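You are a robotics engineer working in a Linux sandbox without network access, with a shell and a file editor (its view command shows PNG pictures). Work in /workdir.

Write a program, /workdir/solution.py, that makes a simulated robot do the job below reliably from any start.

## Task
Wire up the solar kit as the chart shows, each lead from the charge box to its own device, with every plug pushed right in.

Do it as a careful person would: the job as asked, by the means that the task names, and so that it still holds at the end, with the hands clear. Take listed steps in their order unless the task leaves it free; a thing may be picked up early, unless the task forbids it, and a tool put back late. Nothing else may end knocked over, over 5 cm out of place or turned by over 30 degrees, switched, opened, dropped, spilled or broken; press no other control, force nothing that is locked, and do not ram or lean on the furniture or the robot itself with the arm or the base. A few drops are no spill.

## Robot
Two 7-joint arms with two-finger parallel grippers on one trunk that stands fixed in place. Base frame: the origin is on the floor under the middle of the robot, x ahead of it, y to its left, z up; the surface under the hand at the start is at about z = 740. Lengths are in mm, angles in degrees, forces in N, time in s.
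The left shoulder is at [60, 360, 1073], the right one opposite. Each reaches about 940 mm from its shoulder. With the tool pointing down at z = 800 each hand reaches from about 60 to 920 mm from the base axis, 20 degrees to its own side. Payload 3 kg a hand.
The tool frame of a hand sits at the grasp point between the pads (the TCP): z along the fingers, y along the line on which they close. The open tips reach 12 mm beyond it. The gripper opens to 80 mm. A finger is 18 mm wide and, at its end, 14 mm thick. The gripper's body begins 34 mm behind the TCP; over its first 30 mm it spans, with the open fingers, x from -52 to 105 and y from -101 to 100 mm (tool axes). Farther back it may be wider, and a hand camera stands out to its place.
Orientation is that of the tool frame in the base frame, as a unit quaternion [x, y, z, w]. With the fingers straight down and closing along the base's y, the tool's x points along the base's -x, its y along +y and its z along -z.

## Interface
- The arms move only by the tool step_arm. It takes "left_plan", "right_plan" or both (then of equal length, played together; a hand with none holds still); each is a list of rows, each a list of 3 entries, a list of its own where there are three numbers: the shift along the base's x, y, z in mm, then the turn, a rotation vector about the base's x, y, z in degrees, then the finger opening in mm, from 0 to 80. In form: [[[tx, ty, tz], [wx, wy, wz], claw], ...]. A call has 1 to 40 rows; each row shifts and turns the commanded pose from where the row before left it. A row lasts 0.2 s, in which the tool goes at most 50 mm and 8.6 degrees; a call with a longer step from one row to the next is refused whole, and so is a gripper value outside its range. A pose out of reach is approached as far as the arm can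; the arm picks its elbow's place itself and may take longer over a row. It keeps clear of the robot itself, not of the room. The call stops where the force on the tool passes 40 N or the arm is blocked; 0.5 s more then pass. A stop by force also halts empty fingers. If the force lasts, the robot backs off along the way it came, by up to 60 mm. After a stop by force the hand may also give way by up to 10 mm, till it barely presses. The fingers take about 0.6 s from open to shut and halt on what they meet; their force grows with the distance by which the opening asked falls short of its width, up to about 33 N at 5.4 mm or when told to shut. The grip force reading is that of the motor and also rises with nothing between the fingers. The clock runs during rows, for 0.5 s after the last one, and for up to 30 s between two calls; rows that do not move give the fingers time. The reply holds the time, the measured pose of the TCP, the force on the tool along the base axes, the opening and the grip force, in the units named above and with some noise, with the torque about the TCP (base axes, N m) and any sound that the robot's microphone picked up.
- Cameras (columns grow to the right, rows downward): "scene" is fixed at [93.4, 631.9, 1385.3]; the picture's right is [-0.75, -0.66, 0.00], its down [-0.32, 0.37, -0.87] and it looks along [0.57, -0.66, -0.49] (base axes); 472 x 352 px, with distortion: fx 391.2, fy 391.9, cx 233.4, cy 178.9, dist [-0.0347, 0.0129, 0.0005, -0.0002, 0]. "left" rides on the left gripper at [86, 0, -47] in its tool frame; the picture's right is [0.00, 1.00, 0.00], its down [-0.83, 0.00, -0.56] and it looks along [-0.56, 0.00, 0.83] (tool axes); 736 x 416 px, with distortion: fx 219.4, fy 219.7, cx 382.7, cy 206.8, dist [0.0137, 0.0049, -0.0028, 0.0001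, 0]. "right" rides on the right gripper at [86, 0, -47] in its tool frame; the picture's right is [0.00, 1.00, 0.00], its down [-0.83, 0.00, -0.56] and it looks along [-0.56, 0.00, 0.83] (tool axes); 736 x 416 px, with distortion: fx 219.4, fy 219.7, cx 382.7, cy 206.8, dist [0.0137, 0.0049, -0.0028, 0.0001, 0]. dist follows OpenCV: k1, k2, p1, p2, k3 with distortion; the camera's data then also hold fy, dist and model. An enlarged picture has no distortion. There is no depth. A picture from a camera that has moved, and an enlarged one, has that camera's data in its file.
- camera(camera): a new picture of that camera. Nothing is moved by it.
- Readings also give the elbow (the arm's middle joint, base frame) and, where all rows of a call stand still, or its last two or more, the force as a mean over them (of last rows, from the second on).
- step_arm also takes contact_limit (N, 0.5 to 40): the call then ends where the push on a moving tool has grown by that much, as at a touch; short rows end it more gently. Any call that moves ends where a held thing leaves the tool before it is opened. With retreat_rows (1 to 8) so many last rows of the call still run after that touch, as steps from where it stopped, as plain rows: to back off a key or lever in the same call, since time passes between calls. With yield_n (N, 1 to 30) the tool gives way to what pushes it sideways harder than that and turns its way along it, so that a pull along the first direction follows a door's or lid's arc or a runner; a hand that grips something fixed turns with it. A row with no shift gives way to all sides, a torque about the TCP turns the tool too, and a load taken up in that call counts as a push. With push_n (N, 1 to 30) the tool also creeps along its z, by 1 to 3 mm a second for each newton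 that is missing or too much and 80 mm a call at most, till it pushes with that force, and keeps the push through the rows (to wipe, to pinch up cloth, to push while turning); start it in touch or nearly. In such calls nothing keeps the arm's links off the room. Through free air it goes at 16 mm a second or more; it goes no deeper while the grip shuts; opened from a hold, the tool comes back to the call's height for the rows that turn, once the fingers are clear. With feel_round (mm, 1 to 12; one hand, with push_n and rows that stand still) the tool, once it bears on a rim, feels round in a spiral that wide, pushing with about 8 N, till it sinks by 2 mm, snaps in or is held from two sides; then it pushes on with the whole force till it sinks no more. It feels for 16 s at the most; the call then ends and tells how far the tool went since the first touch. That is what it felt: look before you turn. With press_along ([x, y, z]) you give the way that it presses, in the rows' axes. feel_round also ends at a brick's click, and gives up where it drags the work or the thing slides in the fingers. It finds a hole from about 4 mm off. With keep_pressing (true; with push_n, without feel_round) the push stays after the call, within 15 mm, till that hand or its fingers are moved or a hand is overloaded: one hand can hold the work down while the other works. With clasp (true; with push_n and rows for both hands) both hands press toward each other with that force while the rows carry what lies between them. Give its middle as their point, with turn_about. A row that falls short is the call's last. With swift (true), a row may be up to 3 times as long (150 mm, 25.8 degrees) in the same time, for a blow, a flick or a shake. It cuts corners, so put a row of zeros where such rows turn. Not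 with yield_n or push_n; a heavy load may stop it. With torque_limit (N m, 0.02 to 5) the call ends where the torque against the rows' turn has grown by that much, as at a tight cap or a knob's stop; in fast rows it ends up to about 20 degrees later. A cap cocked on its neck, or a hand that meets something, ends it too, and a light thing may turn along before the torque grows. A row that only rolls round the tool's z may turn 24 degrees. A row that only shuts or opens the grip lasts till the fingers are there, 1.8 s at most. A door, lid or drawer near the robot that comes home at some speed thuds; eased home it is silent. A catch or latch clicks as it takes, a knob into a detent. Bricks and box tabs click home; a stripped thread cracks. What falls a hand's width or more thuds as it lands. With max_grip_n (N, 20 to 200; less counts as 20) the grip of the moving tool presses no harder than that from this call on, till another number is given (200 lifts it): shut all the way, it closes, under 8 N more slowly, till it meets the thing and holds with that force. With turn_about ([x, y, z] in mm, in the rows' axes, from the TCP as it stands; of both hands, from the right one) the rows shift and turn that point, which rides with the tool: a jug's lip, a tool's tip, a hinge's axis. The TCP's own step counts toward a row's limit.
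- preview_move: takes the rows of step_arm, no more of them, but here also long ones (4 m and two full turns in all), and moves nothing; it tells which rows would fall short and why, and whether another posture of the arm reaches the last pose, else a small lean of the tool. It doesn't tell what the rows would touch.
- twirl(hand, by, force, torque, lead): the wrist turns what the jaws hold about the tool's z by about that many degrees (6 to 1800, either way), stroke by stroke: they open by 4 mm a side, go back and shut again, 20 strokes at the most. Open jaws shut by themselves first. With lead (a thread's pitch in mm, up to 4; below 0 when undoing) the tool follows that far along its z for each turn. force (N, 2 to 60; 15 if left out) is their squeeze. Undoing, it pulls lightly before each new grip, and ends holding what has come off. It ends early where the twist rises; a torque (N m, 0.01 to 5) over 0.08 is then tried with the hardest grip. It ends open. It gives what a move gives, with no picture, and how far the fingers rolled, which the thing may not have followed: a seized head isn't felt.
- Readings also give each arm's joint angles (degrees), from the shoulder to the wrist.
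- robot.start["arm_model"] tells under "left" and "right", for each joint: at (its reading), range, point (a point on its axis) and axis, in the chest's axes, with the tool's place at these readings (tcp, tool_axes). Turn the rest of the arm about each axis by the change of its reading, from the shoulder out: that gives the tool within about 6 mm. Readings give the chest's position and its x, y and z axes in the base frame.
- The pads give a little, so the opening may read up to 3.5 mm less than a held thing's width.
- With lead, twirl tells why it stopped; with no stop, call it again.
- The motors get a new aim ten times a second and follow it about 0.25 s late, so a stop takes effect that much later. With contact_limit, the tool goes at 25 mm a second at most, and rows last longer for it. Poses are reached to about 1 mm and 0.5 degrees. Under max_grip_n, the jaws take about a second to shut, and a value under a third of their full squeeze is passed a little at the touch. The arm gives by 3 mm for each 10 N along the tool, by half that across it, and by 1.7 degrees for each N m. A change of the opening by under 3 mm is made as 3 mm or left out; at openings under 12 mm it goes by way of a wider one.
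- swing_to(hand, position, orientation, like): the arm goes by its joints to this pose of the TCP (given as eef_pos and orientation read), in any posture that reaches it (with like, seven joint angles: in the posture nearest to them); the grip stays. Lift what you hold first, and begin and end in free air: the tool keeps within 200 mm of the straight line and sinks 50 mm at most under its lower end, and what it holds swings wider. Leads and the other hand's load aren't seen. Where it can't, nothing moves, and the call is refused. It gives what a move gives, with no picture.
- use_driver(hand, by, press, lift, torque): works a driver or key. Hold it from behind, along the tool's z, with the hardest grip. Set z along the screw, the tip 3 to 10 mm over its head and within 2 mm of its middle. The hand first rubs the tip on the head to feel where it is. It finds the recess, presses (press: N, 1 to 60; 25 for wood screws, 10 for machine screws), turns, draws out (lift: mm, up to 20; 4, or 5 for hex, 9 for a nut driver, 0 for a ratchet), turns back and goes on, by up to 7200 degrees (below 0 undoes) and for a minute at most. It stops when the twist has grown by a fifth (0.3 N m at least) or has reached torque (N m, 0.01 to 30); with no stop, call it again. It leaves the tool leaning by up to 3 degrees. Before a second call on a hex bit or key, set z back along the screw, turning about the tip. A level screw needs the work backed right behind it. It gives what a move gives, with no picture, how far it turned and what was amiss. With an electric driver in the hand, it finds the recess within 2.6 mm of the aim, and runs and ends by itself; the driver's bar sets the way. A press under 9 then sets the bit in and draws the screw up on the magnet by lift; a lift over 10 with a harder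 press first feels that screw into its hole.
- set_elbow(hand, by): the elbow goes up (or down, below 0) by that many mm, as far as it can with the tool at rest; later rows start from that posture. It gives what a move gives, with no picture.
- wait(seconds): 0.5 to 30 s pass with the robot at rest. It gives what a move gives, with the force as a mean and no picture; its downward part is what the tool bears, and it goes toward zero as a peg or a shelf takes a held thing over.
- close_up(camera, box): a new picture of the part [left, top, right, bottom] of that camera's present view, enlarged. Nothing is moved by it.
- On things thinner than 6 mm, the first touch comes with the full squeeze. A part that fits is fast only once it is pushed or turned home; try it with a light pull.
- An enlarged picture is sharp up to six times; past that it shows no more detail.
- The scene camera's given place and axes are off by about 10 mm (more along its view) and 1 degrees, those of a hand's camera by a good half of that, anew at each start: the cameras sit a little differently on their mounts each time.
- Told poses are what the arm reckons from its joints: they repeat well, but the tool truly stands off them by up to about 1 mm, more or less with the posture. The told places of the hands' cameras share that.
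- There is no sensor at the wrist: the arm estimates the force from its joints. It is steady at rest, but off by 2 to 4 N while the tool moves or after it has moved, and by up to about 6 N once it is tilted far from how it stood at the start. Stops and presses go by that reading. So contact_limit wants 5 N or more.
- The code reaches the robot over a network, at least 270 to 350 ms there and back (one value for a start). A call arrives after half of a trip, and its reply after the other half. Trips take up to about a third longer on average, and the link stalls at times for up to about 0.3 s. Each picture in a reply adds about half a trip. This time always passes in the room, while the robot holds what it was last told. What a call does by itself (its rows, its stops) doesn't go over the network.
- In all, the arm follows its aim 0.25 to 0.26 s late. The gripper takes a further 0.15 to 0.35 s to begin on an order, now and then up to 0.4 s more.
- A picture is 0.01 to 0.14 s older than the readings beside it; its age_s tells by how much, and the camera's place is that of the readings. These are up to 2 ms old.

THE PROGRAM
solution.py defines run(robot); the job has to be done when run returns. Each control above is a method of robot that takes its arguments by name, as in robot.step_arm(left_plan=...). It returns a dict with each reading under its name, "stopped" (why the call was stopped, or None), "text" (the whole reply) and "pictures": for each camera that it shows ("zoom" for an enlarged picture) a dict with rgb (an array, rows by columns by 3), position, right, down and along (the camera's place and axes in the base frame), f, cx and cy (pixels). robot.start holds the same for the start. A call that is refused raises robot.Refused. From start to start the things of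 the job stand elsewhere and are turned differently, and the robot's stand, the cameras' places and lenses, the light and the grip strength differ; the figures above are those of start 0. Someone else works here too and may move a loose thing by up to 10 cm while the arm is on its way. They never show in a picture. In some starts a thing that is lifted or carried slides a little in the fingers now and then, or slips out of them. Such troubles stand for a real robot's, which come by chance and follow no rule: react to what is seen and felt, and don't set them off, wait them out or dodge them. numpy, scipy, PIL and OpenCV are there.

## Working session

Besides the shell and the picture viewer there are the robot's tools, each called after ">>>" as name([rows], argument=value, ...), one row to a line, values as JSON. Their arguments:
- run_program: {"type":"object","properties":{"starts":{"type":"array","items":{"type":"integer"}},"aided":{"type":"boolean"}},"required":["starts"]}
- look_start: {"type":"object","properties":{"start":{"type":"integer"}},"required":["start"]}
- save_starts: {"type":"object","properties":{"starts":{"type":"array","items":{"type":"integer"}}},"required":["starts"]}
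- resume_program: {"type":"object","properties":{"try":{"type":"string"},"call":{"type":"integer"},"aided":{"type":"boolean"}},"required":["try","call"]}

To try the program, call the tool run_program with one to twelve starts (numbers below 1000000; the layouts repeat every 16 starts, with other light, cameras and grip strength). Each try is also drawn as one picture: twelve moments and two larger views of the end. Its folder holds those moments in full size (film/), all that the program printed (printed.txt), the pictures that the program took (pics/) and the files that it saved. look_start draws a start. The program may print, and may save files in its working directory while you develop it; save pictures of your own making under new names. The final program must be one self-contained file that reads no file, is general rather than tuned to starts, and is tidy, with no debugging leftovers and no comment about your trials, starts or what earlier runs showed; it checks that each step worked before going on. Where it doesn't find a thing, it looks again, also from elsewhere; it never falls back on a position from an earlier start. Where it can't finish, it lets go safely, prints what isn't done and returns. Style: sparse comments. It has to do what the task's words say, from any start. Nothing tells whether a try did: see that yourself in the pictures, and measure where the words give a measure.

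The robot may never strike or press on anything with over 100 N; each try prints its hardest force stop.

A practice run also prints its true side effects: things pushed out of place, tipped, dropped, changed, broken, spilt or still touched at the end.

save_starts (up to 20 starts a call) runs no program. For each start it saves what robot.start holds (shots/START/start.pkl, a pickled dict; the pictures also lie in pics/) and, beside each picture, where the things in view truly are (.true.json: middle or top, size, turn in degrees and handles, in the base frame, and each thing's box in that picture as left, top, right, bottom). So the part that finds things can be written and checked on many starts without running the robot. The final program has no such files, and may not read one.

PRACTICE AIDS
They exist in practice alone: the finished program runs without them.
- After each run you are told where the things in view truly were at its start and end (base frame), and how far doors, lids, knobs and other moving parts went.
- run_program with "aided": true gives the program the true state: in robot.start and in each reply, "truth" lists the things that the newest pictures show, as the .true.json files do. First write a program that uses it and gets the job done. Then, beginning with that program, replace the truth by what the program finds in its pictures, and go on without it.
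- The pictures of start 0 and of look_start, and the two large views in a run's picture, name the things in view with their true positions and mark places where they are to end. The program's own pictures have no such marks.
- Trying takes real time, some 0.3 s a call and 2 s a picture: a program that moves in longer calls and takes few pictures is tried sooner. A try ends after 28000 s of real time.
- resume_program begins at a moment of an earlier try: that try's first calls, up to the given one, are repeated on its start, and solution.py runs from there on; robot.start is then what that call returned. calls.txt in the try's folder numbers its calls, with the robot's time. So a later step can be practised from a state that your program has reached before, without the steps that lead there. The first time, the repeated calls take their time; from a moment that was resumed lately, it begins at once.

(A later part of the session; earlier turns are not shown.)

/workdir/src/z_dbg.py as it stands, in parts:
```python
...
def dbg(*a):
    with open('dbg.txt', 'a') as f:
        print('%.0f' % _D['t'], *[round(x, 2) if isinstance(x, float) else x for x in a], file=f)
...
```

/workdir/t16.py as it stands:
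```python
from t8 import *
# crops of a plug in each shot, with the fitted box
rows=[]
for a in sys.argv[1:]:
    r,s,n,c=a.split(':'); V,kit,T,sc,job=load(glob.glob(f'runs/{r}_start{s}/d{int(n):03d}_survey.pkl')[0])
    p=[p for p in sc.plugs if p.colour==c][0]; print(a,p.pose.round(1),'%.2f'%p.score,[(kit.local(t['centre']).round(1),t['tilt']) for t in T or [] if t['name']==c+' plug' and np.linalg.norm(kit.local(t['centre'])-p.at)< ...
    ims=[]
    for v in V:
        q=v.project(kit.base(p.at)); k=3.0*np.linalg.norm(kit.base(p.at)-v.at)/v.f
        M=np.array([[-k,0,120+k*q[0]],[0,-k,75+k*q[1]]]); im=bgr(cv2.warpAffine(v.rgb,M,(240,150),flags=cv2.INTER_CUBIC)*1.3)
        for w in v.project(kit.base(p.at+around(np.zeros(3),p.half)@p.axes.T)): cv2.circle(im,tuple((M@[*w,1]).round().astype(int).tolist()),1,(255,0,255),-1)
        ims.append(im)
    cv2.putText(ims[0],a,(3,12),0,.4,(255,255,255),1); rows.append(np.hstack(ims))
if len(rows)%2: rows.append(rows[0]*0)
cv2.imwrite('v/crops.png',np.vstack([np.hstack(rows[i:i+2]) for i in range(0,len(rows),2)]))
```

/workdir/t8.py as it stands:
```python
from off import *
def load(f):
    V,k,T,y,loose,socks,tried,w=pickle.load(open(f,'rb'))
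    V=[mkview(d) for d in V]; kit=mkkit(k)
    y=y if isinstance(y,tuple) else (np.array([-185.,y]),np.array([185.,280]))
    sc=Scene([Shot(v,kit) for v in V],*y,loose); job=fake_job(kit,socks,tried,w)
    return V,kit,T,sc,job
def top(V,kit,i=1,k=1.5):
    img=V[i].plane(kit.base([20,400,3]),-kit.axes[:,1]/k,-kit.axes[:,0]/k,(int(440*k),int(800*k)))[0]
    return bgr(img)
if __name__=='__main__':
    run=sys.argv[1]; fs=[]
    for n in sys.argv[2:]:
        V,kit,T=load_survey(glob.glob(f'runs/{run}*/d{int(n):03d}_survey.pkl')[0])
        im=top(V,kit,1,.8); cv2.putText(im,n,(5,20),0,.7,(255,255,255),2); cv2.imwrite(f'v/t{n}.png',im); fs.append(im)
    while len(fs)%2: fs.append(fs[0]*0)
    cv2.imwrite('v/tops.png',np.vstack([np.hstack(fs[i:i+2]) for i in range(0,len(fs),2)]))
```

>>> run_program(starts=[48,49,50,51,53,55,56,57,58,59,60,62], aided=true)

```text
start 48: the program ran to its end; ended at 1090 s after 450 calls; force stops 0; side effects: none; picture: runs/016_start48/film.png
truly, at the start (base frame, mm): yellow lead middle [502.0, -186.0, 743.0]; yellow plug middle [529.0, -32.0, 747.0], turned -17.0 degrees; yellow plug middle [561.0, -42.0, 747.0], turned -19.0 degrees; red lead middle [657.0, 281.0, 743.0]; red plug middle [695.0, 131.0, 747.0], turned -164.0 degrees; red plug middle [727.0, 141.0, 747.0], turned -160.0 degrees; white lead middle [715.0, -141.0, 742.0]; white plug middle [695.0, 4.0, 747.0], turned 20.0 degrees; white plug middle [727.0, 16.0, 747.0], turned 20.0 degrees; green lead middle [492.0, 214.0, 743.0]; green plug middle [488.0, 58.0, 747.0], turned -175.0 degrees; green plug middle [522.0, 61.0, 747.0], turned -175.0 degrees; black lead middle [686.0, 349.0, 744.0]; black plug middle [614.0, 210.0, 746.0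], turned 159.0 degrees; black plug middle [645.0, 200.0, 746.0], turned 162.0 degrees; blue lead middle [507.0, -79.0, 742.0]
truly, at the end (base frame, mm): yellow lead middle [636.0, 309.0, 761.0]; yellow plug middle [754.0, 480.0, 792.0], turned -90.0 degrees; yellow plug middle [755.0, 130.0, 792.0], turned -90.0 degrees; red lead middle [613.0, 275.0, 758.0]; red plug middle [755.0, 170.0, 792.0], turned -90.0 degrees; red plug middle [755.0, 375.0, 792.0], turned -90.0 degrees; white lead middle [616.0, 208.0, 758.0]; white plug middle [755.0, 270.0, 792.0], turned -90.0 degrees; white plug middle [755.0, 90.0, 792.0], turned -90.0 degrees; green lead middle [611.0, -49.0, 758.0]; green plug middle [755.0, -125.0, 792.0], turned -90.0 degrees; green plug middle [755.0, 50.0, 792.0], turned -90.0 degrees; black lead middle [646.0, -156.0, 761.0]; black plug middle [754.0, -30.0, 792.0], turned -90.0 degrees; black plug middle [754.0, -235.0, 792.0], turned -89.0 degrees; blue lead middle [643.0, -177.0, 757.0]
all six leads are plugged in
20 moves

start 49: the program ran to its end; ended at 1234 s after 489 calls; force stops 0; side effects: none; picture: runs/016_start49/film.png
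truly, at the start (base frame, mm): yellow lead middle [589.0, -283.0, 743.0]; yellow plug middle [531.0, -139.0, 747.0], turned 16.0 degrees; yellow plug middle [564.0, -130.0, 747.0], turned 16.0 degrees; red lead middle [705.0, 302.0, 743.0]; red plug middle [705.0, 147.0, 747.0], turned -174.0 degrees; red plug middle [739.0, 151.0, 747.0], turned -173.0 degrees; white lead middle [687.0, -254.0, 744.0]; white plug middle [702.0, -99.0, 747.0], turned -12.0 degrees; white plug middle [736.0, -106.0, 747.0], turned -8.0 degrees; green lead middle [608.0, 166.0, 743.0]; green plug middle [501.0, 51.0, 747.0], turned 146.0 degrees; green plug middle [529.0, 32.0, 747.0], turned 144.0 degrees; black lead middle [572.0, 186.0, 744.0]; black plug middle [634.0, 43.0, 746.0], turned -151.0 degrees; black plug middle [665.0, 63.0, 746.0], turned -158.0 degrees; blue lead middle [714.0, -173.0, 742.0]
truly, at the end (base frame, mm): yellow lead middle [636.0, 258.0, 761.0]; yellow plug middle [754.0, 430.0, 793.0], turned -90.0 degrees; yellow plug middle [755.0, 80.0, 792.0], turned -90.0 degrees; red lead middle [613.0, 226.0, 757.0]; red plug middle [755.0, 120.0, 791.0], turned -90.0 degrees; red plug middle [754.0, 325.0, 791.0], turned -90.0 degrees; white lead middle [612.0, 140.0, 757.0]; white plug middle [754.0, 220.0, 791.0], turned -90.0 degrees; white plug middle [755.0, 40.0, 792.0], turned -90.0 degrees; green lead middle [611.0, -104.0, 759.0]; green plug middle [755.0, -175.0, 792.0], turned -90.0 degrees; green plug middle [755.0, 0.0, 792.0], turned -90.0 degrees; black lead middle [628.0, -188.0, 762.0]; black plug middle [754.0, -80.0, 792.0], turned -90.0 degrees; black plug middle [754.0, -285.0, 792.0], turned -90.0 degrees; blue lead middle [644.0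, -223.0, 758.0]
all six leads are plugged in
22 moves

start 50: the program ran to its end; ended at 1160 s after 456 calls; force stops 1, the hardest at 69 N; side effects: none; picture: runs/016_start50/film.png
truly, at the start (base frame, mm): yellow lead middle [627.0, -221.0, 745.0]; yellow plug middle [526.0, -100.0, 747.0], turned 30.0 degrees; yellow plug middle [557.0, -85.0, 747.0], turned 28.0 degrees; red lead middle [655.0, 178.0, 743.0]; red plug middle [630.0, 30.0, 747.0], turned -175.0 degrees; red plug middle [665.0, 19.0, 747.0], turned -179.0 degrees; white lead middle [677.0, -185.0, 745.0]; white plug middle [701.0, -32.0, 747.0], turned -15.0 degrees; white plug middle [734.0, -40.0, 747.0], turned -18.0 degrees; green lead middle [545.0, 313.0, 743.0]; green plug middle [514.0, 157.0, 747.0], turned 172.0 degrees; green plug middle [550.0, 162.0, 747.0], turned -179.0 degrees; black lead middle [613.0, 285.0, 742.0]; black plug middle [606.0, 122.0, 746.0], turned -173.0 degrees; black plug middle [656.0, 144.0, 746.0], turned 174.0 degrees; blue lead middle [627.0, -225.0, 744.0]
truly, at the end (base frame, mm): yellow lead middle [635.0, 257.0, 761.0]; yellow plug middle [755.0, 430.0, 792.0], turned -90.0 degrees; yellow plug middle [754.0, 80.0, 791.0], turned -90.0 degrees; red lead middle [612.0, 219.0, 759.0]; red plug middle [755.0, 120.0, 792.0], turned -90.0 degrees; red plug middle [755.0, 325.0, 792.0], turned -90.0 degrees; white lead middle [616.0, 106.0, 771.0]; white plug middle [754.0, 40.0, 791.0], turned -177.0 degrees; white plug middle [755.0, 220.0, 791.0], turned -90.0 degrees; green lead middle [610.0, -100.0, 760.0]; green plug middle [754.0, -175.0, 792.0], turned -90.0 degrees; green plug middle [755.0, 0.0,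 792.0], turned -90.0 degrees; black lead middle [613.0, -189.0, 757.0]; black plug middle [754.0, -285.0, 792.0], turned -91.0 degrees; black plug middle [754.0, -80.0, 792.0], turned -90.0 degrees; blue lead middle [654.0, -222.0, 757.0]
could not lay out the blue lead this time: something lies under the fingers
all six leads are plugged in
20 moves

start 51: the program ran to its end; ended at 1128 s after 452 calls; force stops 0; side effects: none; picture: runs/016_start51/film.png
truly, at the start (base frame, mm): yellow lead middle [385.0, -255.0, 743.0]; yellow plug middle [447.0, -112.0, 747.0], turned -30.0 degrees; yellow plug middle [476.0, -129.0, 747.0], turned -30.0 degrees; red lead middle [652.0, 233.0, 742.0]; red plug middle [649.0, 82.0, 747.0], turned 173.0 degrees; red plug middle [682.0, 78.0, 747.0], turned 173.0 degrees; white lead middle [681.0, -181.0, 742.0]; white plug middle [648.0, -32.0, 747.0], turned 13.0 degrees; white plug middle [681.0, -25.0, 747.0], turned 13.0 degrees; green lead middle [505.0, 109.0, 743.0]; green plug middle [465.0, -42.0, 747.0], turned 172.0 degrees; green plug middle [499.0, -47.0, 747.0], turned 172.0 degrees; black lead middle [573.0, 270.0, 742.0]; black plug middle [541.0, 117.0, 746.0], turned 175.0 degrees; black plug middle [575.0, 114.0, 746.0], turned 175.0 degrees; blue lead middle [616.0, -279.0, 742.0]
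truly, at the end (base frame, mm): yellow lead middle [585.0, 208.0, 760.0]; yellow plug middle [703.0, 380.0, 793.0], turned -90.0 degrees; yellow plug middle [705.0, 30.0, 792.0], turned -90.0 degrees; red lead middle [565.0, 158.0, 757.0]; red plug middle [705.0, 70.0, 792.0], turned -90.0 degrees; red plug middle [705.0, 275.0, 792.0], turned -90.0 degrees; white lead middle [563.0, 99.0, 758.0]; white plug middle [704.0, 170.0, 791.0], turned -90.0 degrees; white plug middle [705.0, -10.0, 792.0], turned -90.0 degrees; green lead middle [560.0, -150.0, 759.0]; green plug middle [705.0, -225.0, 792.0], turned -90.0 degrees; green plug middle [705.0, -50.0, 792.0], turned -90.0 degrees; black lead middle [563.0, -240.0, 756.0]; black plug middle [704.0, -335.0, 792.0], turned -90.0 degrees; black plug middle [704.0, -130.0, 792.0], turned -90.0 degrees; blue lead middle [588.0, -272.0, 763.0]
all six leads are plugged in
20 moves

start 53: the program ran to its end; ended at 1204 s after 489 calls; force stops 0; side effects: none; picture: runs/016_start53/film.png
truly, at the start (base frame, mm): yellow lead middle [545.0, -424.0, 743.0]; yellow plug middle [548.0, -268.0, 747.0], turned -7.0 degrees; yellow plug middle [582.0, -272.0, 747.0], turned -7.0 degrees; red lead middle [720.0, 98.0, 742.0]; red plug middle [691.0, -44.0, 747.0], turned 153.0 degrees; red plug middle [722.0, -59.0, 747.0], turned 153.0 degrees; white lead middle [648.0, -348.0, 743.0]; white plug middle [682.0, -197.0, 747.0], turned -19.0 degrees; white plug middle [714.0, -208.0, 747.0], turned -19.0 degrees; green lead middle [541.0, 150.0, 743.0]; green plug middle [513.0, -3.0, 747.0], turned 176.0 degrees; green plug middle [547.0, -6.0, 747.0], turned 176.0 degrees; black lead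 middle [611.0, 114.0, 742.0]; black plug middle [608.0, -42.0, 746.0], turned -175.0 degrees; black plug middle [642.0, -39.0, 746.0], turned -175.0 degrees; blue lead middle [505.0, -244.0, 742.0]
truly, at the end (base frame, mm): yellow lead middle [643.0, 152.0, 762.0]; yellow plug middle [755.0, -20.0, 792.0], turned -90.0 degrees; yellow plug middle [755.0, 330.0, 792.0], turned -90.0 degrees; red lead middle [616.0, 103.0, 758.0]; red plug middle [755.0, 20.0, 792.0], turned -90.0 degrees; red plug middle [755.0, 225.0, 792.0], turned -90.0 degrees; white lead middle [614.0, 18.0, 768.0]; white plug middle [754.0, -60.0, 791.0], turned -162.0 degrees; white plug middle [755.0, 120.0, 792.0], turned -90.0 degrees; green lead middle [610.0, -200.0, 759.0]; green plug middle [755.0, -275.0, 792.0], turned -90.0 degrees; green plug middle [755.0, -100.0, 792.0], turned -90.0 degrees; black lead middle [613.0, -289.0, 757.0]; black plug middle [754.0, -385.0, 792.0], turned -90.0 degrees; black plug middle [754.0, -180.0, 792.0], turned -90.0 degrees; blue lead middle [655.0, -319.0, 757.0]
all six leads are plugged in
22 moves

start 55: the program ran to its end; ended at 1365 s after 559 calls; force stops 0; side effects: none; picture: runs/016_start55/film.png
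truly, at the start (base frame, mm): yellow lead middle [567.0, -163.0, 743.0]; yellow plug middle [528.0, -12.0, 747.0], turned 8.0 degrees; yellow plug middle [562.0, -7.0, 747.0], turned 8.0 degrees; red lead middle [718.0, 324.0, 743.0]; red plug middle [700.0, 169.0, 747.0], turned 180.0 degrees; red plug middle [734.0, 169.0, 747.0], turned 180.0 degrees; white lead middle [680.0, -125.0, 742.0]; white plug middle [683.0, 33.0, 747.0], turned -23.0 degrees; white plug middle [714.0, 19.0, 747.0], turned -23.0 degrees; green lead middle [484.0, 382.0, 743.0]; green plug middle [548.0, 240.0, 747.0], turned -149.0 degrees; green plug middle [577.0, 257.0, 747.0], turned -149.0 degrees; black lead middle [600.0, 269.0, 742.0]; black plug middle [587.0, 117.0, 746.0], turned -144.0 degrees; black plug middle [614.0, 137.0, 746.0], turned -144.0 degrees; blue lead middle [641.0, -199.0, 742.0]
truly, at the end (base frame, mm): yellow lead middle [636.0, 308.0, 760.0]; yellow plug middle [755.0, 480.0, 792.0], turned -90.0 degrees; yellow plug middle [755.0, 130.0, 791.0], turned -90.0 degrees; red lead middle [614.0, 263.0, 756.0]; red plug middle [754.0, 170.0, 792.0], turned -90.0 degrees; red plug middle [754.0, 375.0, 791.0], turned -90.0 degrees; white lead middle [615.0, 209.0, 765.0]; white plug middle [755.0, 90.0, 791.0], turned 91.0 degrees; white plug middle [754.0, 270.0, 791.0], turned 90.0 degrees; green lead middle [610.0, -29.0, 770.0]; green plug middle [755.0, 50.0, 791.0], turned -21.0 degrees; green plug middle [755.0, -125.0, 792.0], turned -90.0 degrees; black lead middle [621.0, -94.0, 770.0]; black plug middle [754.0, -30.0, 793.0], turned -90.0 degrees; black plug middle [754.0, -235.0, 792.0], turned -90.0 degrees; blue lead middle [640.0, -173.0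, 761.0]
could not plug in the blue lead this time: the right hand was held up on its way
could not plug in the black lead this time: the right hand was held up on its way
could not plug in the black lead this time: the right hand was held up on its way
could not plug in the black lead this time: the fingers did not get the black plug as they should
all six leads are plugged in
26 moves

start 56: the program ran to its end; ended at 1279 s after 568 calls; force stops 0; side effects: none; picture: runs/016_start56/film.png
truly, at the start (base frame, mm): yellow lead middle [571.0, -316.0, 743.0]; yellow plug middle [495.0, -180.0, 747.0], turned 23.0 degrees; yellow plug middle [526.0, -167.0, 747.0], turned 23.0 degrees; red lead middle [623.0, 208.0, 744.0]; red plug middle [640.0, 52.0, 748.0], turned -171.0 degrees; red plug middle [669.0, 61.0, 747.0], turned -168.0 degrees; white lead middle [673.0, -329.0, 743.0]; white plug middle [630.0, -182.0, 747.0], turned 14.0 degrees; white plug middle [663.0, -174.0, 747.0], turned 14.0 degrees; green lead middle [542.0, 68.0, 744.0]; green plug middle [435.0, -46.0, 747.0], turned 143.0 degrees; green plug middle [463.0, -66.0, 747.0], turned 143.0 degrees; black lead middle [640.0, 135.0, 743.0]; black plug middle [625.0, -20.0, 746.0], turned -180.0 degrees; black plug middle [659.0, -19.0, 746.0], turned -179.0 degrees; blue lead middle [638.0, -240.0, 742.0]
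truly, at the end (base frame, mm): yellow lead middle [323.0, 328.0, 743.0]; yellow plug middle [355.0, 605.0, 749.0], turned -5.0 degrees; yellow plug middle [317.0, 48.0, 747.0], turned 178.0 degrees; red lead middle [389.0, 310.0, 744.0]; red plug middle [385.0, 31.0, 749.0], turned 176.0 degrees; red plug middle [423.0, 590.0, 747.0], turned -4.0 degrees; white lead middle [562.0, 96.0, 758.0]; white plug middle [705.0, 170.0, 792.0], turned -90.0 degrees; white plug middle [705.0, -10.0, 792.0], turned -90.0 degrees; green lead middle [415.0, -362.0, 743.0]; green plug middle [501.0, -90.0, 747.0], turned -19.0 degrees; green plug middle [354.0, -636.0, 750.0], turned 177.0 degrees; black lead middle [505.0, -382.0, 750.0]; black plug middle [488.0, -663.0, 749.0], turned -1.0 degrees; black plug middle [474.0, -105.0, 750.0], turned -92.0 degrees; blue lead middle [380.0, -364.0, 743.0]
could not plug in the black lead this time: the fingers did not get the black plug as they should
could not plug in the black lead this time: the fingers did not get the black plug as they should
could not plug in the black lead this time: the fingers did not get the black plug as they should
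could not plug in the black lead this time: the fingers did not get the black plug as they should
could not plug in the black lead this time: the fingers did not get the black plug as they should
could not plug in the black lead this time: the fingers did not get the black plug as they should
could not plug in the black lead this time: the fingers did not get the black plug as they should
could not plug in the black lead this time: the fingers did not get the black plug as they should
could not plug in the black lead this time: the fingers did not get the black plug as they should
could not plug in the black lead this time: the fingers did not get the black plug as they should
could not plug in the black lead this time: the fingers did not get the black plug as they should
could not plug in the black lead this time: the fingers did not get the black plug as they should
could not plug in the black lead this time: the fingers did not get the black plug as they should
could not plug in the black lead this time: the fingers did not get the black plug as they should
could not plug in the black lead this time: the fingers did not get the black plug as they should
not done: red lead to the charge box, red lead to the battery, yellow lead to the charge box, yellow lead to the panel, green lead to the charge box, green lead to the lantern, blue lead to the charge box, blue lead to the fan, black lead to the charge box, black lead to the radio
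30 moves

start 57: the program ran to its end; ended at 1095 s after 449 calls; force stops 0; side effects: none; picture: runs/016_start57/film.png
truly, at the start (base frame, mm): yellow lead middle [415.0, -226.0, 743.0]; yellow plug middle [455.0, -75.0, 747.0], turned -21.0 degrees; yellow plug middle [487.0, -88.0, 747.0], turned -21.0 degrees; red lead middle [652.0, 234.0, 743.0]; red plug middle [633.0, 80.0, 747.0], turned 179.0 degrees; red plug middle [667.0, 79.0, 747.0], turned 179.0 degrees; white lead middle [681.0, -272.0, 743.0]; white plug middle [647.0, -120.0, 747.0], turned 7.0 degrees; white plug middle [680.0, -116.0, 747.0], turned 7.0 degrees; green lead middle [450.0, 197.0, 743.0]; green plug middle [449.0, 40.0, 747.0], turned -174.0 degrees; green plug middle [483.0, 46.0, 747.0], turned -173.0 degrees; black lead middle [516.0, 209.0, 743.0]; black plug middle [560.0, 60.0, 746.0], turned -157.0 degrees; black plug middle [591.0, 73.0, 746.0], turned -156.0 degrees; blue lead middle [531.0, -160.0, 742.0]
truly, at the end (base frame, mm): yellow lead middle [586.0, 258.0, 760.0]; yellow plug middle [705.0, 430.0, 792.0], turned -90.0 degrees; yellow plug middle [705.0, 80.0, 792.0], turned -90.0 degrees; red lead middle [563.0, 226.0, 758.0]; red plug middle [705.0, 120.0, 792.0], turned -90.0 degrees; red plug middle [705.0, 325.0, 792.0], turned -90.0 degrees; white lead middle [562.0, 140.0, 758.0]; white plug middle [705.0, 220.0, 792.0], turned -90.0 degrees; white plug middle [705.0, 40.0, 792.0], turned -90.0 degrees; green lead middle [561.0, -98.0, 759.0]; green plug middle [705.0, -175.0, 792.0], turned -90.0 degrees; green plug middle [705.0, 0.0, 792.0], turned -80.0 degrees; black lead middle [572.0, -205.0, 759.0]; black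 plug middle [704.0, -80.0, 793.0], turned -90.0 degrees; black plug middle [704.0, -285.0, 792.0], turned -90.0 degrees; blue lead middle [595.0, -220.0, 757.0]
all six leads are plugged in
20 moves

start 58: the program ran to its end; ended at 1255 s after 515 calls; force stops 1, the hardest at 40 N; side effects: none; picture: runs/016_start58/film.png
truly, at the start (base frame, mm): yellow lead middle [556.0, -222.0, 743.0]; yellow plug middle [479.0, -86.0, 747.0], turned 23.0 degrees; yellow plug middle [511.0, -73.0, 747.0], turned 23.0 degrees; red lead middle [663.0, 280.0, 742.0]; red plug middle [654.0, 132.0, 747.0], turned 166.0 degrees; red plug middle [687.0, 124.0, 747.0], turned 166.0 degrees; white lead middle [665.0, -219.0, 743.0]; white plug middle [638.0, -66.0, 747.0], turned 3.0 degrees; white plug middle [672.0, -64.0, 747.0], turned 3.0 degrees; green lead middle [430.0, 190.0, 743.0]; green plug middle [458.0, 37.0, 747.0], turned -164.0 degrees; green plug middle [490.0, 46.0, 747.0], turned -164.0 degrees; black lead middle [560.0, 311.0, 742.0]; black plug middle [569.0, 156.0, 746.0], turned -170.0 degrees; black plug middle [603.0, 161.0, 746.0], turned -170.0 degrees; blue lead middle [597.0, -98.0, 742.0]
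truly, at the end (base frame, mm): yellow lead middle [585.0, 305.0, 761.0]; yellow plug middle [705.0, 480.0, 792.0], turned -90.0 degrees; yellow plug middle [705.0, 130.0, 792.0], turned -90.0 degrees; red lead middle [565.0, 258.0, 757.0]; red plug middle [705.0, 170.0, 792.0], turned -90.0 degrees; red plug middle [705.0, 375.0, 792.0], turned -90.0 degrees; white lead middle [562.0, 190.0, 758.0]; white plug middle [705.0, 270.0, 792.0], turned -90.0 degrees; white plug middle [705.0, 90.0, 792.0], turned -90.0 degrees; green lead middle [559.0, -48.0, 759.0]; green plug middle [705.0, -125.0, 792.0], turned -90.0 degrees; green plug middle [704.0, 51.0, 791.0], turned -92.0 degrees; black lead middle [564.0, -140.0, 756.0]; black plug middle [704.0, -235.0, 792.0], turned -90.0 degrees; black plug middle [704.0, -30.0, 792.0], turned -90.0 degrees; blue lead middle [588.0, -170.0, 763.0]
could not plug in the green lead this time: the right hand was held up on its way
could not plug in the green lead this time: the right hand was held up on its way
all six leads are plugged in
23 moves

start 59: the program ran to its end; ended at 1229 s after 518 calls; force stops 0; side effects: none; picture: runs/016_start59/film.png
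truly, at the start (base frame, mm): yellow lead middle [544.0, -189.0, 743.0]; yellow plug middle [525.0, -34.0, 747.0], turned 0.0 degrees; yellow plug middle [559.0, -34.0, 747.0], turned 0.0 degrees; red lead middle [707.0, 237.0, 743.0]; red plug middle [683.0, 83.0, 747.0], turned 177.0 degrees; red plug middle [717.0, 82.0, 747.0], turned 177.0 degrees; white lead middle [720.0, -246.0, 743.0]; white plug middle [698.0, -92.0, 747.0], turned 1.0 degrees; white plug middle [733.0, -90.0, 747.0], turned 2.0 degrees; green lead middle [602.0, 292.0, 744.0]; green plug middle [524.0, 156.0, 747.0], turned 161.0 degrees; green plug middle [556.0, 144.0, 747.0], turned 164.0 degrees; black lead middle [593.0, 299.0, 743.0]; black plug middle [617.0, 146.0, 746.0], turned -168.0 degrees; black plug middle [651.0, 155.0, 746.0], turned -168.0 degrees; blue lead middle [652.0, -93.0, 742.0]
truly, at the end (base frame, mm): yellow lead middle [636.0, 258.0, 760.0]; yellow plug middle [754.0, 430.0, 793.0], turned -90.0 degrees; yellow plug middle [755.0, 80.0, 792.0], turned -90.0 degrees; red lead middle [614.0, 222.0, 757.0]; red plug middle [755.0, 120.0, 792.0], turned -90.0 degrees; red plug middle [755.0, 325.0, 792.0], turned -90.0 degrees; white lead middle [611.0, 140.0, 759.0]; white plug middle [755.0, 220.0, 792.0], turned -90.0 degrees; white plug middle [755.0, 40.0, 792.0], turned -90.0 degrees; green lead middle [610.0, -101.0, 760.0]; green plug middle [755.0, -175.0, 792.0], turned -90.0 degrees; green plug middle [755.0, 0.0, 792.0], turned -90.0 degrees; black lead middle [614.0, -180.0, 756.0]; black plug middle [754.0, -285.0, 793.0], turned -90.0 degrees; black plug middle [754.0, -80.0, 792.0], turned -90.0 degrees; blue lead middle [638.0, -222.0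, 762.0]
could not plug in the black lead this time: the fingers did not get the black plug as they should
could not plug in the black lead this time: the fingers did not get the black plug as they should
all six leads are plugged in
23 moves

start 60: the program ran to its end; ended at 1322 s after 552 calls; force stops 1, the hardest at 40 N; side effects: none; picture: runs/016_start60/film.png
truly, at the start (base frame, mm): yellow lead middle [590.0, -316.0, 745.0]; yellow plug middle [496.0, -193.0, 747.0], turned 24.0 degrees; yellow plug middle [526.0, -174.0, 747.0], turned 32.0 degrees; red lead middle [699.0, 202.0, 742.0]; red plug middle [679.0, 53.0, 747.0], turned 167.0 degrees; red plug middle [713.0, 45.0, 747.0], turned 167.0 degrees; white lead middle [653.0, -300.0, 743.0]; white plug middle [694.0, -150.0, 747.0], turned -22.0 degrees; white plug middle [726.0, -162.0, 747.0], turned -22.0 degrees; green lead middle [509.0, 69.0, 743.0]; green plug middle [506.0, -87.0, 747.0], turned -175.0 degrees; green plug middle [540.0, -84.0, 747.0], turned -175.0 degrees; black lead middle [636.0, 130.0, 742.0]; black plug middle [644.0, -19.0, 746.0], turned 176.0 degrees; black plug middle [678.0, -21.0, 746.0], turned 176.0 degrees; blue lead middle [541.0, -238.0, 742.0]
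truly, at the end (base frame, mm): yellow lead middle [636.0, 152.0, 759.0]; yellow plug middle [755.0, 330.0, 792.0], turned -90.0 degrees; yellow plug middle [755.0, -20.0, 792.0], turned -90.0 degrees; red lead middle [614.0, 115.0, 757.0]; red plug middle [755.0, 20.0, 792.0], turned -90.0 degrees; red plug middle [755.0, 225.0, 792.0], turned -90.0 degrees; white lead middle [615.0, 48.0, 757.0]; white plug middle [755.0, 120.0, 792.0], turned -90.0 degrees; white plug middle [755.0, -60.0, 792.0], turned -90.0 degrees; green lead middle [611.0, -202.0, 759.0]; green plug middle [755.0, -275.0, 792.0], turned -90.0 degrees; green plug middle [755.0, -100.0, 792.0], turned -90.0 degrees; black lead middle [613.0, -293.0, 758.0]; black plug middle [754.0, -385.0, 792.0], turned -91.0 degrees; black plug middle [754.0, -180.0, 792.0], turned -90.0 degrees; blue lead middle [641.0, -322.0, 758.0]
could not plug in the black lead this time: the fingers did not get the black plug as they should
could not plug in the black lead this time: the fingers did not get the black plug as they should
all six leads are plugged in
23 moves

start 62: the program ran to its end; ended at 1143 s after 464 calls; force stops 2, the hardest at 40 N; side effects: none; picture: runs/016_start62/film.png
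truly, at the start (base frame, mm): yellow lead middle [578.0, -358.0, 743.0]; yellow plug middle [514.0, -215.0, 747.0], turned 17.0 degrees; yellow plug middle [546.0, -206.0, 747.0], turned 17.0 degrees; red lead middle [730.0, 123.0, 744.0]; red plug middle [698.0, -25.0, 747.0], turned 166.0 degrees; red plug middle [731.0, -34.0, 747.0], turned 166.0 degrees; white lead middle [692.0, -341.0, 743.0]; white plug middle [675.0, -186.0, 747.0], turned 0.0 degrees; white plug middle [709.0, -186.0, 747.0], turned 0.0 degrees; green lead middle [521.0, 26.0, 743.0]; green plug middle [532.0, -129.0, 747.0], turned -170.0 degrees; green plug middle [566.0, -123.0, 747.0], turned -170.0 degrees; black lead middle [682.0, 100.0, 742.0]; black plug middle [610.0, -38.0, 746.0], turned 158.0 degrees; black plug middle [641.0, -50.0, 746.0], turned 158.0 degrees; blue lead middle [542.0, -387.0, 743.0]
truly, at the end (base frame, mm): yellow lead middle [634.0, 97.0, 767.0]; yellow plug middle [754.0, 280.0, 792.0], turned -89.0 degrees; yellow plug middle [755.0, -70.0, 792.0], turned -89.0 degrees; red lead middle [613.0, 65.0, 757.0]; red plug middle [755.0, -30.0, 792.0], turned -90.0 degrees; red plug middle [755.0, 175.0, 792.0], turned -90.0 degrees; white lead middle [620.0, -36.0, 773.0]; white plug middle [754.0, -110.0, 792.0], turned -154.0 degrees; white plug middle [755.0, 70.0, 792.0], turned -90.0 degrees; green lead middle [610.0, -249.0, 759.0]; green plug middle [755.0, -325.0, 792.0], turned -90.0 degrees; green plug middle [755.0, -150.0, 792.0], turned -90.0 degrees; black lead middle [614.0, -339.0, 755.0]; black plug middle [754.0, -435.0, 792.0], turned -90.0 degrees; black plug middle [754.0, -230.0, 792.0], turned -90.0 degrees; blue lead middle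 [650.0, -374.0, 761.0]
all six leads are plugged in
21 moves
```

```bash
cd /workdir && cp -r src old/src_016; python3 brief.py '016_start*' s | cut -c1-1500
```

```text
016_start48 Ogre Oyel Oblu Obla #5 D red r(-57,52|0) c11 Ored #7 D whi l(-56,-81|0) c10 Owhi Pwhi Pwhi Pred Pred Pbla Pbla Pblu Pblu Pyel Pyel Pgre Pgre  

016_start49 Oyel Ogre Obla #4 D red r(-49,117|0) c9 Ored #6 L blu l(-105,-16|279)b-28 c10 >-145,-36,90 Oblu Owhi #9 P whi l(-217,626|83) c3 lam lean0 OK0 Pwhi Pblu Pblu Pred Pred #21 L bla r(-354,-8|103)b-28 c6 >-423,-45,120 Pbla Pbla Pgre #28 L gre r(-353,-40|68)b-28 c6 >-392,-51,105 Pgre Pyel Pyel  

016_start50 Oyel Ogre Obla Ored Oblu !!338s something lies under the fingers Oblu Owhi Pwhi #10 L whi l(-234,79|-138)b28 c6 >-205,31,-90 #11 P whi l(-209,40|-110) c7 cha lean0 lean4 lean4 lean4 FORCE69@603s lean-15 OK0 Pblu Pblu Pred Pred Pbla Pbla Pgre Pgre Pyel Pyel  

016_start51 Oyel Ogre Oblu Obla #5 D whi r(-52,-10|0) c7 Owhi #7 D red l(-56,128|0) c8 Ored Pred Pred Pwhi #15 P whi l(-320,88|-78) c0 cha lean0 OK0 Pbla Pbla Pblu Pblu Pgre Pgre Pyel Pyel  

016_start53 Ogre Obla Oblu #4 L yel r(-222,-189|83)b0 c7 >-181,-96,15 Oyel #6 D red l(-58,50|0) c10 Ored #8 L whi r(-99,-144|51)b28 c10 >-145,-60,15 Owhi Pwhi Pwhi Pred Pred Pyel Pyel Pblu #24 L blu r(-309,-36|92)b-28 c6 >-263,-53,120 Pblu #27 P bla r(-291,-623|-84) c1 rad lean0 OK0 Pbla Pgre Pgre  

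016_start55 Oyel Obla Oblu Owhi #5 L gre l(-237,193|-59)b28 c6 >-253,168,0 Ogre #7 D red l(-56,107|0) c7 Ored Pred Pred Pgre Pgre Pwhi Pwhi #21 P blu r(-295,-604|-78) c0 fan !!834s the right hand was held up on its way Pblu Pblu #26 L bla r(-390,-593|-48)b0 c4 >-388,-611,-105 #27 P bla r(-391,-595|-78) c0 rad !!998s the right hand was held up on its way #28 P bla r(-391,-595|-78) c2 rad !!1014s the right hand was held up on its way #29 P bla r(-394,-565|-83) c0 rad !!1040s the fingers did not get the black plug #30 L bla r(-387,-606|-78)b0 c4 >-400,-611,-120 Pbla @-370,0 #34 P bla r(-414,-85|126) c0 cha no lean0 OK4 #36 P yel l(-364,626|84) c1 pan lean0 OK0 Pyel  

016_start56 Oyel Ogre Oblu Ored THUD@293 Obla Owhi Pwhi #9 P whi l(-240,86|-65) c2 cha lean0 OK0 #11 P bla r(-214,-628|-92) c2 rad !!566s the fingers did not get the black plug #12 P bla r(-193,-625|-92) c5 rad !!598s the fingers did not get the black plug #13 L bla r(-213,-634|-94)b0 c6 >-181,-635,-75 #14 P bla r(-183,-624|-75) c5 rad !!663s the fingers did not get the black plug #15 P bla r(-165,-619|-77) c3 rad !!692s the fingers did not get the black plug #16 L bla r(-183,-632|-80)b0 c6 >-193,-635,-120 #17 P bla r(-188,-623|-106) c8 rad !!760s the fingers did not get the black plug #18 P bla r(-168,-624|-96) c6 rad !!793s the fingers did not get the black plug #19 P bla r(-148,-623|-94) c5 rad !!826s the fingers did not get the black plug #20 L bla r(-167,-633|-91)b0 c7 >-145,-635,-60 #21 P bla r(-151,-624|-69) c6 rad !!890s the fingers did not get the black plug #22 P bla r(-171,-628|-75) c6 rad !!922s the fingers did not get the black plug #23 L bla r(-192,-639|-94)b0 c6 >-217,-635,-120 #24 P bla r(-212,-624|-109) c5 rad !!987s the fingers did not get the black plug #25 P bla r(-231,-616|-113) c2 rad !!1019s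 the fingers did not get the black plug #26 P bla r(-248,-607|-113) c1 rad !!1052s the fingers did not get the black plug #27 P bla r(-229,-615|-115) c4 rad !!1085s the fingers did not get the black plug #28 L bla r(-209,-624|-109)b8 c6 >-193,-635,-75 #29 P bla r(-195,-624|-75) c8 rad !!1152s the fingers did not get the black plug #30 L bla r(-214,-607|-94)b28 c6 >-2

016_start57 Oyel Ogre Obla Oblu #5 D red r(-72,67|0) c7 Ored #7 D whi l(-59,-130|0) c8 Owhi Pwhi Pwhi Pred Pred Pblu Pblu Pbla Pbla Pgre Pgre Pyel Pyel  

016_start58 Oyel Ogre Oblu Obla #5 D whi r(-67,-143|0) c7 Owhi #7 D red l(-48,78|0) c8 Ored Pred Pred Pwhi Pwhi Pbla Pbla #21 P blu r(-281,-602|-79) c1 fan lean0 lean4 lean4 FORCE40@843s lean4 lean-15 OK0 Pblu #25 P gre r(-363,-625|-84) c0 lan !!919s the right hand was held up on its way #26 P gre r(-363,-625|-85) c2 lan !!936s the right hand was held up on its way #27 L gre r(-362,-633|-84)b0 c4 >-331,-635,-60 Pgre Pgre Pyel @-370,0 @-185,300 @-329,475 Pyel  

016_start59 Oyel Ogre Oblu Obla #5 D whi r(-59,-120|0) c7 Owhi #7 D red l(-73,71|0) c7 Ored Pred Pred Pwhi Pwhi #17 P bla r(-259,-113|85) c3 cha !!696s the fingers did not get the black plug #18 P bla r(-258,-116|86) c4 cha !!722s the fingers did not get the black plug #19 L bla r(-256,-113|86)b8 c5 >-205,-116,60 Pbla @-370,0 @-185,300 @-185,-300 @-213,-540 Pbla Pblu Pblu #32 P gre r(-366,-626|-83) c0 lan lean0 OK0 Pgre Pyel Pyel  

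016_start60 Oyel Ogre FORCE40@193s Obla Owhi Oblu #6 D red l(-73,149|0) c8 Ored Pred Pred Pblu Pblu Pwhi @-336,65 Pwhi #21 P bla r(-332,-116|86) c0 cha !!811s the fingers did not get the black plug #22 P bla r(-328,-116|84) c3 cha !!836s the fingers did not get the black plug #23 L bla r(-324,-119|86)b8 c4 >-272,-112,75 Pbla @-370,0 @-185,300 @-185,-300 @-283,-540 Pbla Pgre #34 L gre r(-406,-74|77)b-8 c4 >-400,-45,120 Pgre Pyel @-370,0 @-185,300 @-327,479 Pyel  

016_start62 Oyel FORCE40@123s Ogre Oblu Obla #5 D whi r(-81,-64|0) c7 #6 L whi r(-140,-59|103)b0 c9 >-145,24,15 Owhi #8 D red l(-55,120|0) c8 Ored Pred Pred Pwhi #16 P whi l(-337,66|-115) c0 cha FORCE40@695s lean0 OK0 Pbla Pbla Pblu Pblu Pgre Pgre Pyel Pyel  
```

```bash
cd /workdir && cat > seg.sh <<'E'
#!/bin/bash
# seg.sh RUN_start N : log between SCENE N and the next SCENE, without joints
awk -v n="$2" '$2=="SCENE"{p=($3==n)} p' runs/$1/dbg.txt | sed 's/ q \[[^]]*\]//; s/  */ /g; s/ hand out of reach, approached as far as the arm can/ OOR/' | cut -c1-${4:-190} | head -${3:-30}
E
chmod +x seg.sh; ./seg.sh 016_start56 11 12; ./seg.sh 016_start56 5 16;  grep -B6 -A1 thud runs/016_start56/dbg.txt | sed 's/ q \[[^]]*\]//; s/  */ /g' | cut -c1-150; ./seg.sh 016_start59 17 9; ./seg.sh 016_start60 21 8; python3 t16.py 016:56:11:black 016:56:12:black 016:59:17:black 016:60:21:black 016:55:29:black 016:50:11:white
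```

```text
547 SCENE 11 at -215,-540 found 3 of 10 cpu 21 gre(-364 -607 9|-92) blu(-297 -608 6|-80) bla(-214 -639 7|-92)
547 MOVE plug in black right [-213.9 -627.7 16.3] yaw -92 tilt 34 open 27 behind 11 cost 2.1 radio
553 mv r [-213.3 -627.9 115.8] y-92 t17.7 w 27.5 F [-1 -1 1] 
556 mv r [-213.5 -627.7 39.9] y-91 t34.0 w 27.5 F [-2 -1 2] 
558 mv r [-214. -627.7 16.6] y-92 t34.0 w 27.5 F [0 0 3] 
560 mv r [-213.8 -627.7 16.8] y-92 t34.0 w 11.5 F [0 1 2] 
561 mv r [-213.9 -627.7 16.7] y-92 t34.0 w 27.5 F [0 1 2] 
563 mv r [-213.9 -627.6 16.8] y-92 t34.0 w 44.5 F [0 1 2] 
566 mv r [-184.1 -629.1 25.5] y-92 t34.2 w 44.5 F [-1 0 1] 
566 TROUBLE the fingers did not get the black plug as they should
568 mv r [-184.6 -628.6 170.6] y-91 t34.0 w 44.5 F [-1 0 1] 
572 mv r [-120. -665.3 267.7] y-0 t-22.1 w 80.0 F [-1 -2 3] 
326 SCENE 5 at -185,0 found 7 of 12 cpu 14 red(-335 60 9|-93) whi(-57 -142 8|111) whi(-107 -92 8|99) gre(-189 -75 7|52) blu(-314 -63 9|79) bla(-79 3 7|-23) bla(-181 33 6|-55)?0.49/0.04
332 mv l [-321.3 580.3 313.3] y-0 t0.1 w 80.0 F [ 0 -2 -1] 
334 mv l [-321. 579.7 313.4] y-0 t0.1 w 80.0 F [ 1 -2 0] left OOR: row 1
334 MOVE lay out black right [-181.2 33.2 17.5] yaw -55 tilt 0 open 28 behind 0 cost 3.8 
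339 mv r [-180.5 33.6 114.2] y-55 t0.2 w 28.5 F [1 1 2] 
341 mv r [-181.3 33.1 41.9] y-55 t-0.2 w 28.5 F [-2 0 3] 
344 mv r [-181.1 33.4 17.5] y-55 t0.1 w 28.5 F [-1 0 2] 
345 mv r [-181.1 33.3 17.5] y-55 t0.1 w 12.0 F [-1 0 1] 
347 mv r [-180.7 33.2 61.9] y-55 t0.1 w 12.0 F [-2 -1 1] 
348 mv r [-181.4 32.9 62. ] y-55 t-0.3 w 12.0 F [-1 0 2] 
355 mv r [-181.2 33.1 615.2] y-55 t0.1 w 12.0 F [-1 1 1] 
362 mv r [-214.9 -634.6 615.2] y93 t-0.1 w 12.0 F [ 0 -1 2] 
370 mv r [-245.4 -124.8 61.9] y93 t0.3 w 12.0 F [0 0 1] 
374 mv r [-250.2 -60.3 18.2] y93 t-0.2 w 12.0 F [0 0 2] 
376 mv r [-250.3 -60.3 18.3] y93 t-0.2 w 21.0 F [0 0 2] 
378 mv r [-250.7 -59.3 170.5] y93 t-0.1 w 21.0 F [ 0 -1 2] 
277 mv l [-144.7 -27.3 114.7] y56 t0.3 w 24.0 F [ 0 -1 0] 
279 mv l [-118.4 -26.6 38.4] y56 t-0.0 w 24.0 F [ 0 -2 1] 
281 mv l [-118.9 -27.4 14.2] y56 t-0.4 w 24.0 F [ 0 -2 2] 
283 mv l [-118.9 -27.4 14.4] y56 t-0.4 w 13.5 F [ 0 -2 2] 
285 mv l [-119.2 -27.4 61.9] y56 t0.4 w 13.5 F [ 1 -1 -1] 
286 mv l [-144.2 -26.9 62.2] y56 t-0.3 w 13.5 F [ 0 -1 0] 
293 mv l [-194.2 12. 614.8] y56 t0.1 w 13.5 F [ 0 -1 0] heard: thud
300 mv l [-290.6 634.4 615.1] y-95 t-0.3 w 13.5 F [-1 -2 0] 
681 SCENE 17 at -257,-73 found 3 of 8 cpu 23 blu(-335 -61 7|93) bla(-257 -74 6|86) bla(-259 -105 6|85)?0.47/0.29
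681 MOVE plug in black right [-259.4 -112.6 16. ] yaw 85 tilt 28 open 27 behind 8 cost 3.1 charge box
688 mv r [-259.6 -113.7 115.8] y85 t18.3 w 27.3 F [-1 0 2] 
690 mv r [-259.3 -112.2 39.6] y86 t27.3 w 27.3 F [0 0 1] 
692 mv r [-258.9 -112.4 15.8] y86 t28.1 w 27.3 F [ 1 -1 0] 
694 mv r [-258.9 -112.5 15.8] y86 t28.5 w 2.0 F [ 0 -1 0] 
696 mv r [-258.9 -112.5 15.9] y86 t28.5 w 26.9 F [ 0 -1 0] 
696 TROUBLE the fingers did not get the black plug as they should
698 mv r [-260.5 -121.9 170.8] y85 t28.4 w 26.9 F [-1 -1 -1] 
795 SCENE 21 at -327,-75 found 4 of 6 cpu 29 yel(-188 9 7|-74) gre(-408 -72 7|88) bla(-326 -76 6|75) bla(-331 -108 6|86)?0.48/0.33
795 MOVE plug in black right [-331.5 -115.6 16.1] yaw 86 tilt 28 open 27 behind 8 cost 0.0 charge box
803 mv r [-332.2 -115.4 115.6] y86 t18.4 w 27.5 F [0 0 0] 
805 mv r [-332. -116.3 40.2] y86 t28.0 w 27.5 F [0 0 0] 
807 mv r [-331. -115.5 16.1] y86 t28.4 w 27.5 F [-1 -1 1] 
809 mv r [-330.5 -115.6 16. ] y86 t28.4 w 2.3 F [1 0 3] 
811 mv r [-331.1 -115.8 16.1] y86 t28.4 w 27.3 F [0 0 0] 
811 TROUBLE the fingers did not get the black plug as they should
016:56:11:black [-214.2 -638.6    7.   268.8   -3.9   -1.5] 0.55 [(array([-213.7, -636.7,   10. ]), 90)]
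016:56:12:black [-192.7 -635.8    8.1  269.3   -9.7    0.1] 0.60 [(array([-192.8, -633.6,   10. ]), 90)]
016:59:17:black [-257.3  -74.     5.9   86.4   -0.1   -0.3] 0.69 [(array([-257. ,  -74.5,    6.8]), 90)]
016:60:21:black [-326.4  -75.9    6.    75.3   -0.2   -0.2] 0.68 [(array([-327. ,  -76.3,    7. ]), 90)]
016:55:29:black [-388.5 -605.8    6.3  280.8   -0.1   -2.7] 0.61 [(array([-388.6, -605.4,    6.4]), 90)]
016:50:11:white [-211.7   32.8   10.7  249.6  -14.     5.8] 0.78 [(array([-211.4,   32.2,   10.6]), 101)]
```

View /workdir/v/crops.png

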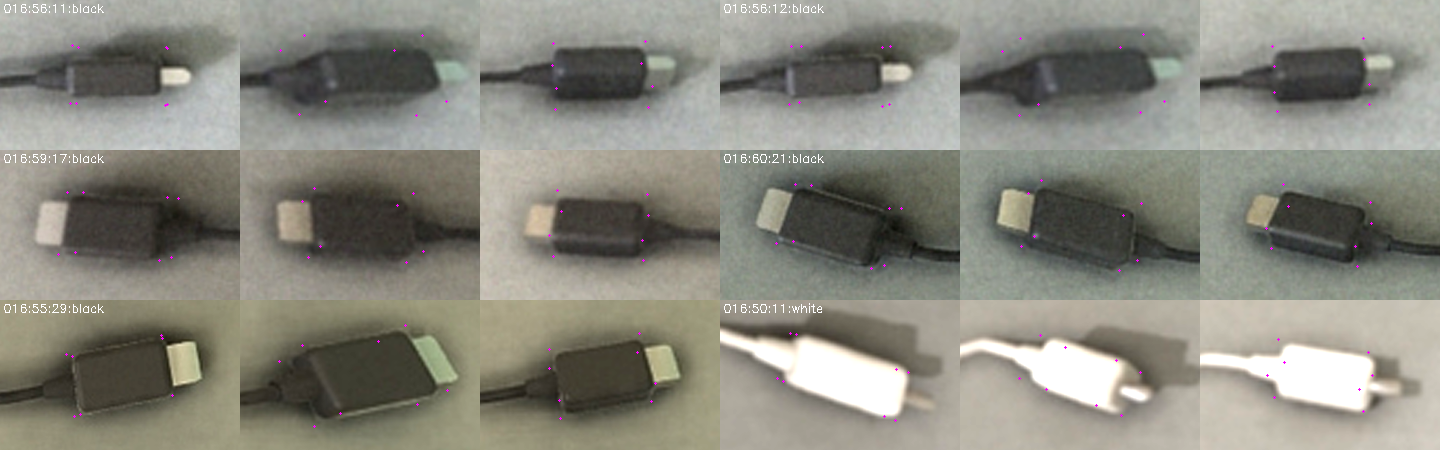

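```bash
cd /workdir && ./seg.sh 016_start50 11 40 170 | tail -n +9 | head -26; echo; ./seg.sh 016_start58 21 30 170 | sed -n '1,2p;10,24p'; echo; grep -h -B2 "passed its" runs/016_start6[02]/dbg.txt | sed 's/ q \[[^]]*\]//; s/  */ /g' | cut -c1-150
```

```text
573 mv l [-51.3 20.6 57.2] y0 t28.0 w 13.0 F [ 1 0 -1] 
575 mv l [-36.6 19.4 57.6] y-0 t28.0 w 13.0 F [ 0 0 -4] 
578 mv l [-31.9 20.2 58.9] y-0 t28.1 w 13.0 F [ 1 2 -2] stopped in row 6 (left hand): TOUCH
578 depth 0.96
578 true plug-socket [-23.4 0.6 -2.4] in hand [ 8.5 0.4 -9.3] yaw -85.0 tilt 96
580 mv l [-28.9 19.8 58.5] y0 t27.7 w 13.0 F [-21 4 4] 
585 mv l [-27.2 20. 58.7] y0 t27.4 w 13.0 F [-31 8 5] 
585 NOTE lean0
585 true plug-socket [-18.4 0.6 -2.4] in hand [ 8.8 0.6 -9.1] yaw -87.0 tilt 97
590 mv l [-26.8 19.9 57.2] y-0 t31.2 w 13.2 F [-29 7 5] 
590 NOTE lean4
590 true plug-socket [-18.4 -0.4 -3.4] in hand [ 8.4 -0.3 -8.6] yaw -85.0 tilt 100
596 mv l [-25.6 19.7 56.6] y0 t35.3 w 13.3 F [-30 5 9] 
596 NOTE lean4
596 true plug-socket [-18.4 -0.4 -3.4] in hand [ 7.2 -0.1 -8. ] yaw -87.0 tilt 100
601 mv l [-24. 20. 55.4] y0 t39.8 w 13.2 F [-30 7 11] 
601 NOTE lean4
601 true plug-socket [-18.4 -0.4 -3.4] in hand [ 5.6 -0.4 -6.8] yaw -88.0 tilt 100
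603 mv l [-19.9 20. 58.2] y-0 t30.6 w 13.2 F [ 1 2 -1] heard: snap stopped in row 6 (left hand): the force on the tool passed its limit at 69 N (the readings are from aft
603 NOTE lean-15
603 true plug-socket [-15.4 0.6 -0.4] in hand [ 4.5 0.6 -6.6] yaw -85.0 tilt 94
604 mv l [-20.1 19.8 57.9] y-0 t30.7 w 22.2 F [0 0 0] 
604 seated 0 [12.8 -0.2 0.4]
604 true plug-socket [-15.4 0.6 -0.4] in hand [ 4.7 0.8 -6.3] yaw -87.0 tilt 94
607 mv l [-145. 19.8 169.5] y-0 t30.6 w 22.2 F [ 0 0 -4] 
612 mv l [-369.2 528.9 313.9] y0 t-0.3 w 22.2 F [ 2 1 -2] 

789 SCENE 21 at -279,-540 found 2 of 6 cpu 27 gre(-362 -633 7|-85) blu(-279 -609 6|-79)
789 MOVE plug in blue right [-280.8 -601.5 16. ] yaw -79 tilt 28 open 27 behind 8 cost 0.8 fan
820 mv r [ -37.1 -425.1 62.2] y-0 t29.0 w 17.0 F [-3 5 -1] 
823 mv r [ -30.9 -424.8 62.8] y-0 t29.0 w 17.0 F [-3 3 -2] stopped in row 7 (right hand): TOUCH
823 depth 2.25
825 mv r [ -29.3 -424.8 62.6] y0 t28.6 w 17.0 F [-24 4 3] 
830 mv r [ -27.6 -424.9 62.3] y-0 t28.4 w 17.0 F [-28 2 7] 
830 NOTE lean0
836 mv r [ -26.9 -425. 60.8] y0 t32.2 w 17.0 F [-29 4 4] 
836 NOTE lean4
841 mv r [ -25.9 -424.9 60.8] y0 t36.6 w 17.0 F [-28 4 9] 
841 NOTE lean4
843 mv r [ -25.8 -425. 60.5] y0 t40.9 w 17.0 F [-4 3 2] stopped in row 8 (right hand): the force on the tool passed its limit at 40 N (the readings are from after the sto
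843 NOTE lean4
848 mv r [ -20. -424.9 65.1] y-0 t24.8 w 17.0 F [-29 5 2] heard: snap
848 NOTE lean-15
851 mv r [ -20. -424.9 65.1] y-0 t24.8 w 25.8 F [-1 4 1] 

188 mv r [-371.5 -569.9 62.7] y96 t0.1 w 13.3 F [ 0 -1 0] 
192 mv r [-365.3 -635.2 15.2] y96 t-0.3 w 13.3 F [-1 0 2] 
193 mv r [-365.1 -634.9 14.8] y96 t-0.4 w 14.2 F [-1 0 0] stopped in row 1 (right hand): the force on the tool passed its limit at 40 N (the readings 
--
110 mv l [-420.5 59.3 615.4] y-95 t-0.3 w 13.3 F [ 1 -1 0] 
119 mv l [-371. 570.8 61.8] y-96 t0.2 w 13.3 F [ 1 -1 1] 
123 mv l [-365.2 635.1 14.9] y-95 t0.3 w 13.3 F [-1 -1 4] stopped in row 4 (left hand): the force on the tool passed its limit at 40 N (the readings a
--
690 true plug-socket [-22.2 0. -0.4] in hand [ 7.8 -0.3 -8. ] yaw -89.0 tilt 93
692 mv l [-27.4 19.4 59.7] y1 t28.5 w 13.3 F [-24 9 3] 
695 mv l [-21.2 19.5 60.1] y0 t28.8 w 13.3 F [0 2 2] heard: snap stopped in row 13 (left hand): the force on the tool passed its limit at 40 N (the re
```

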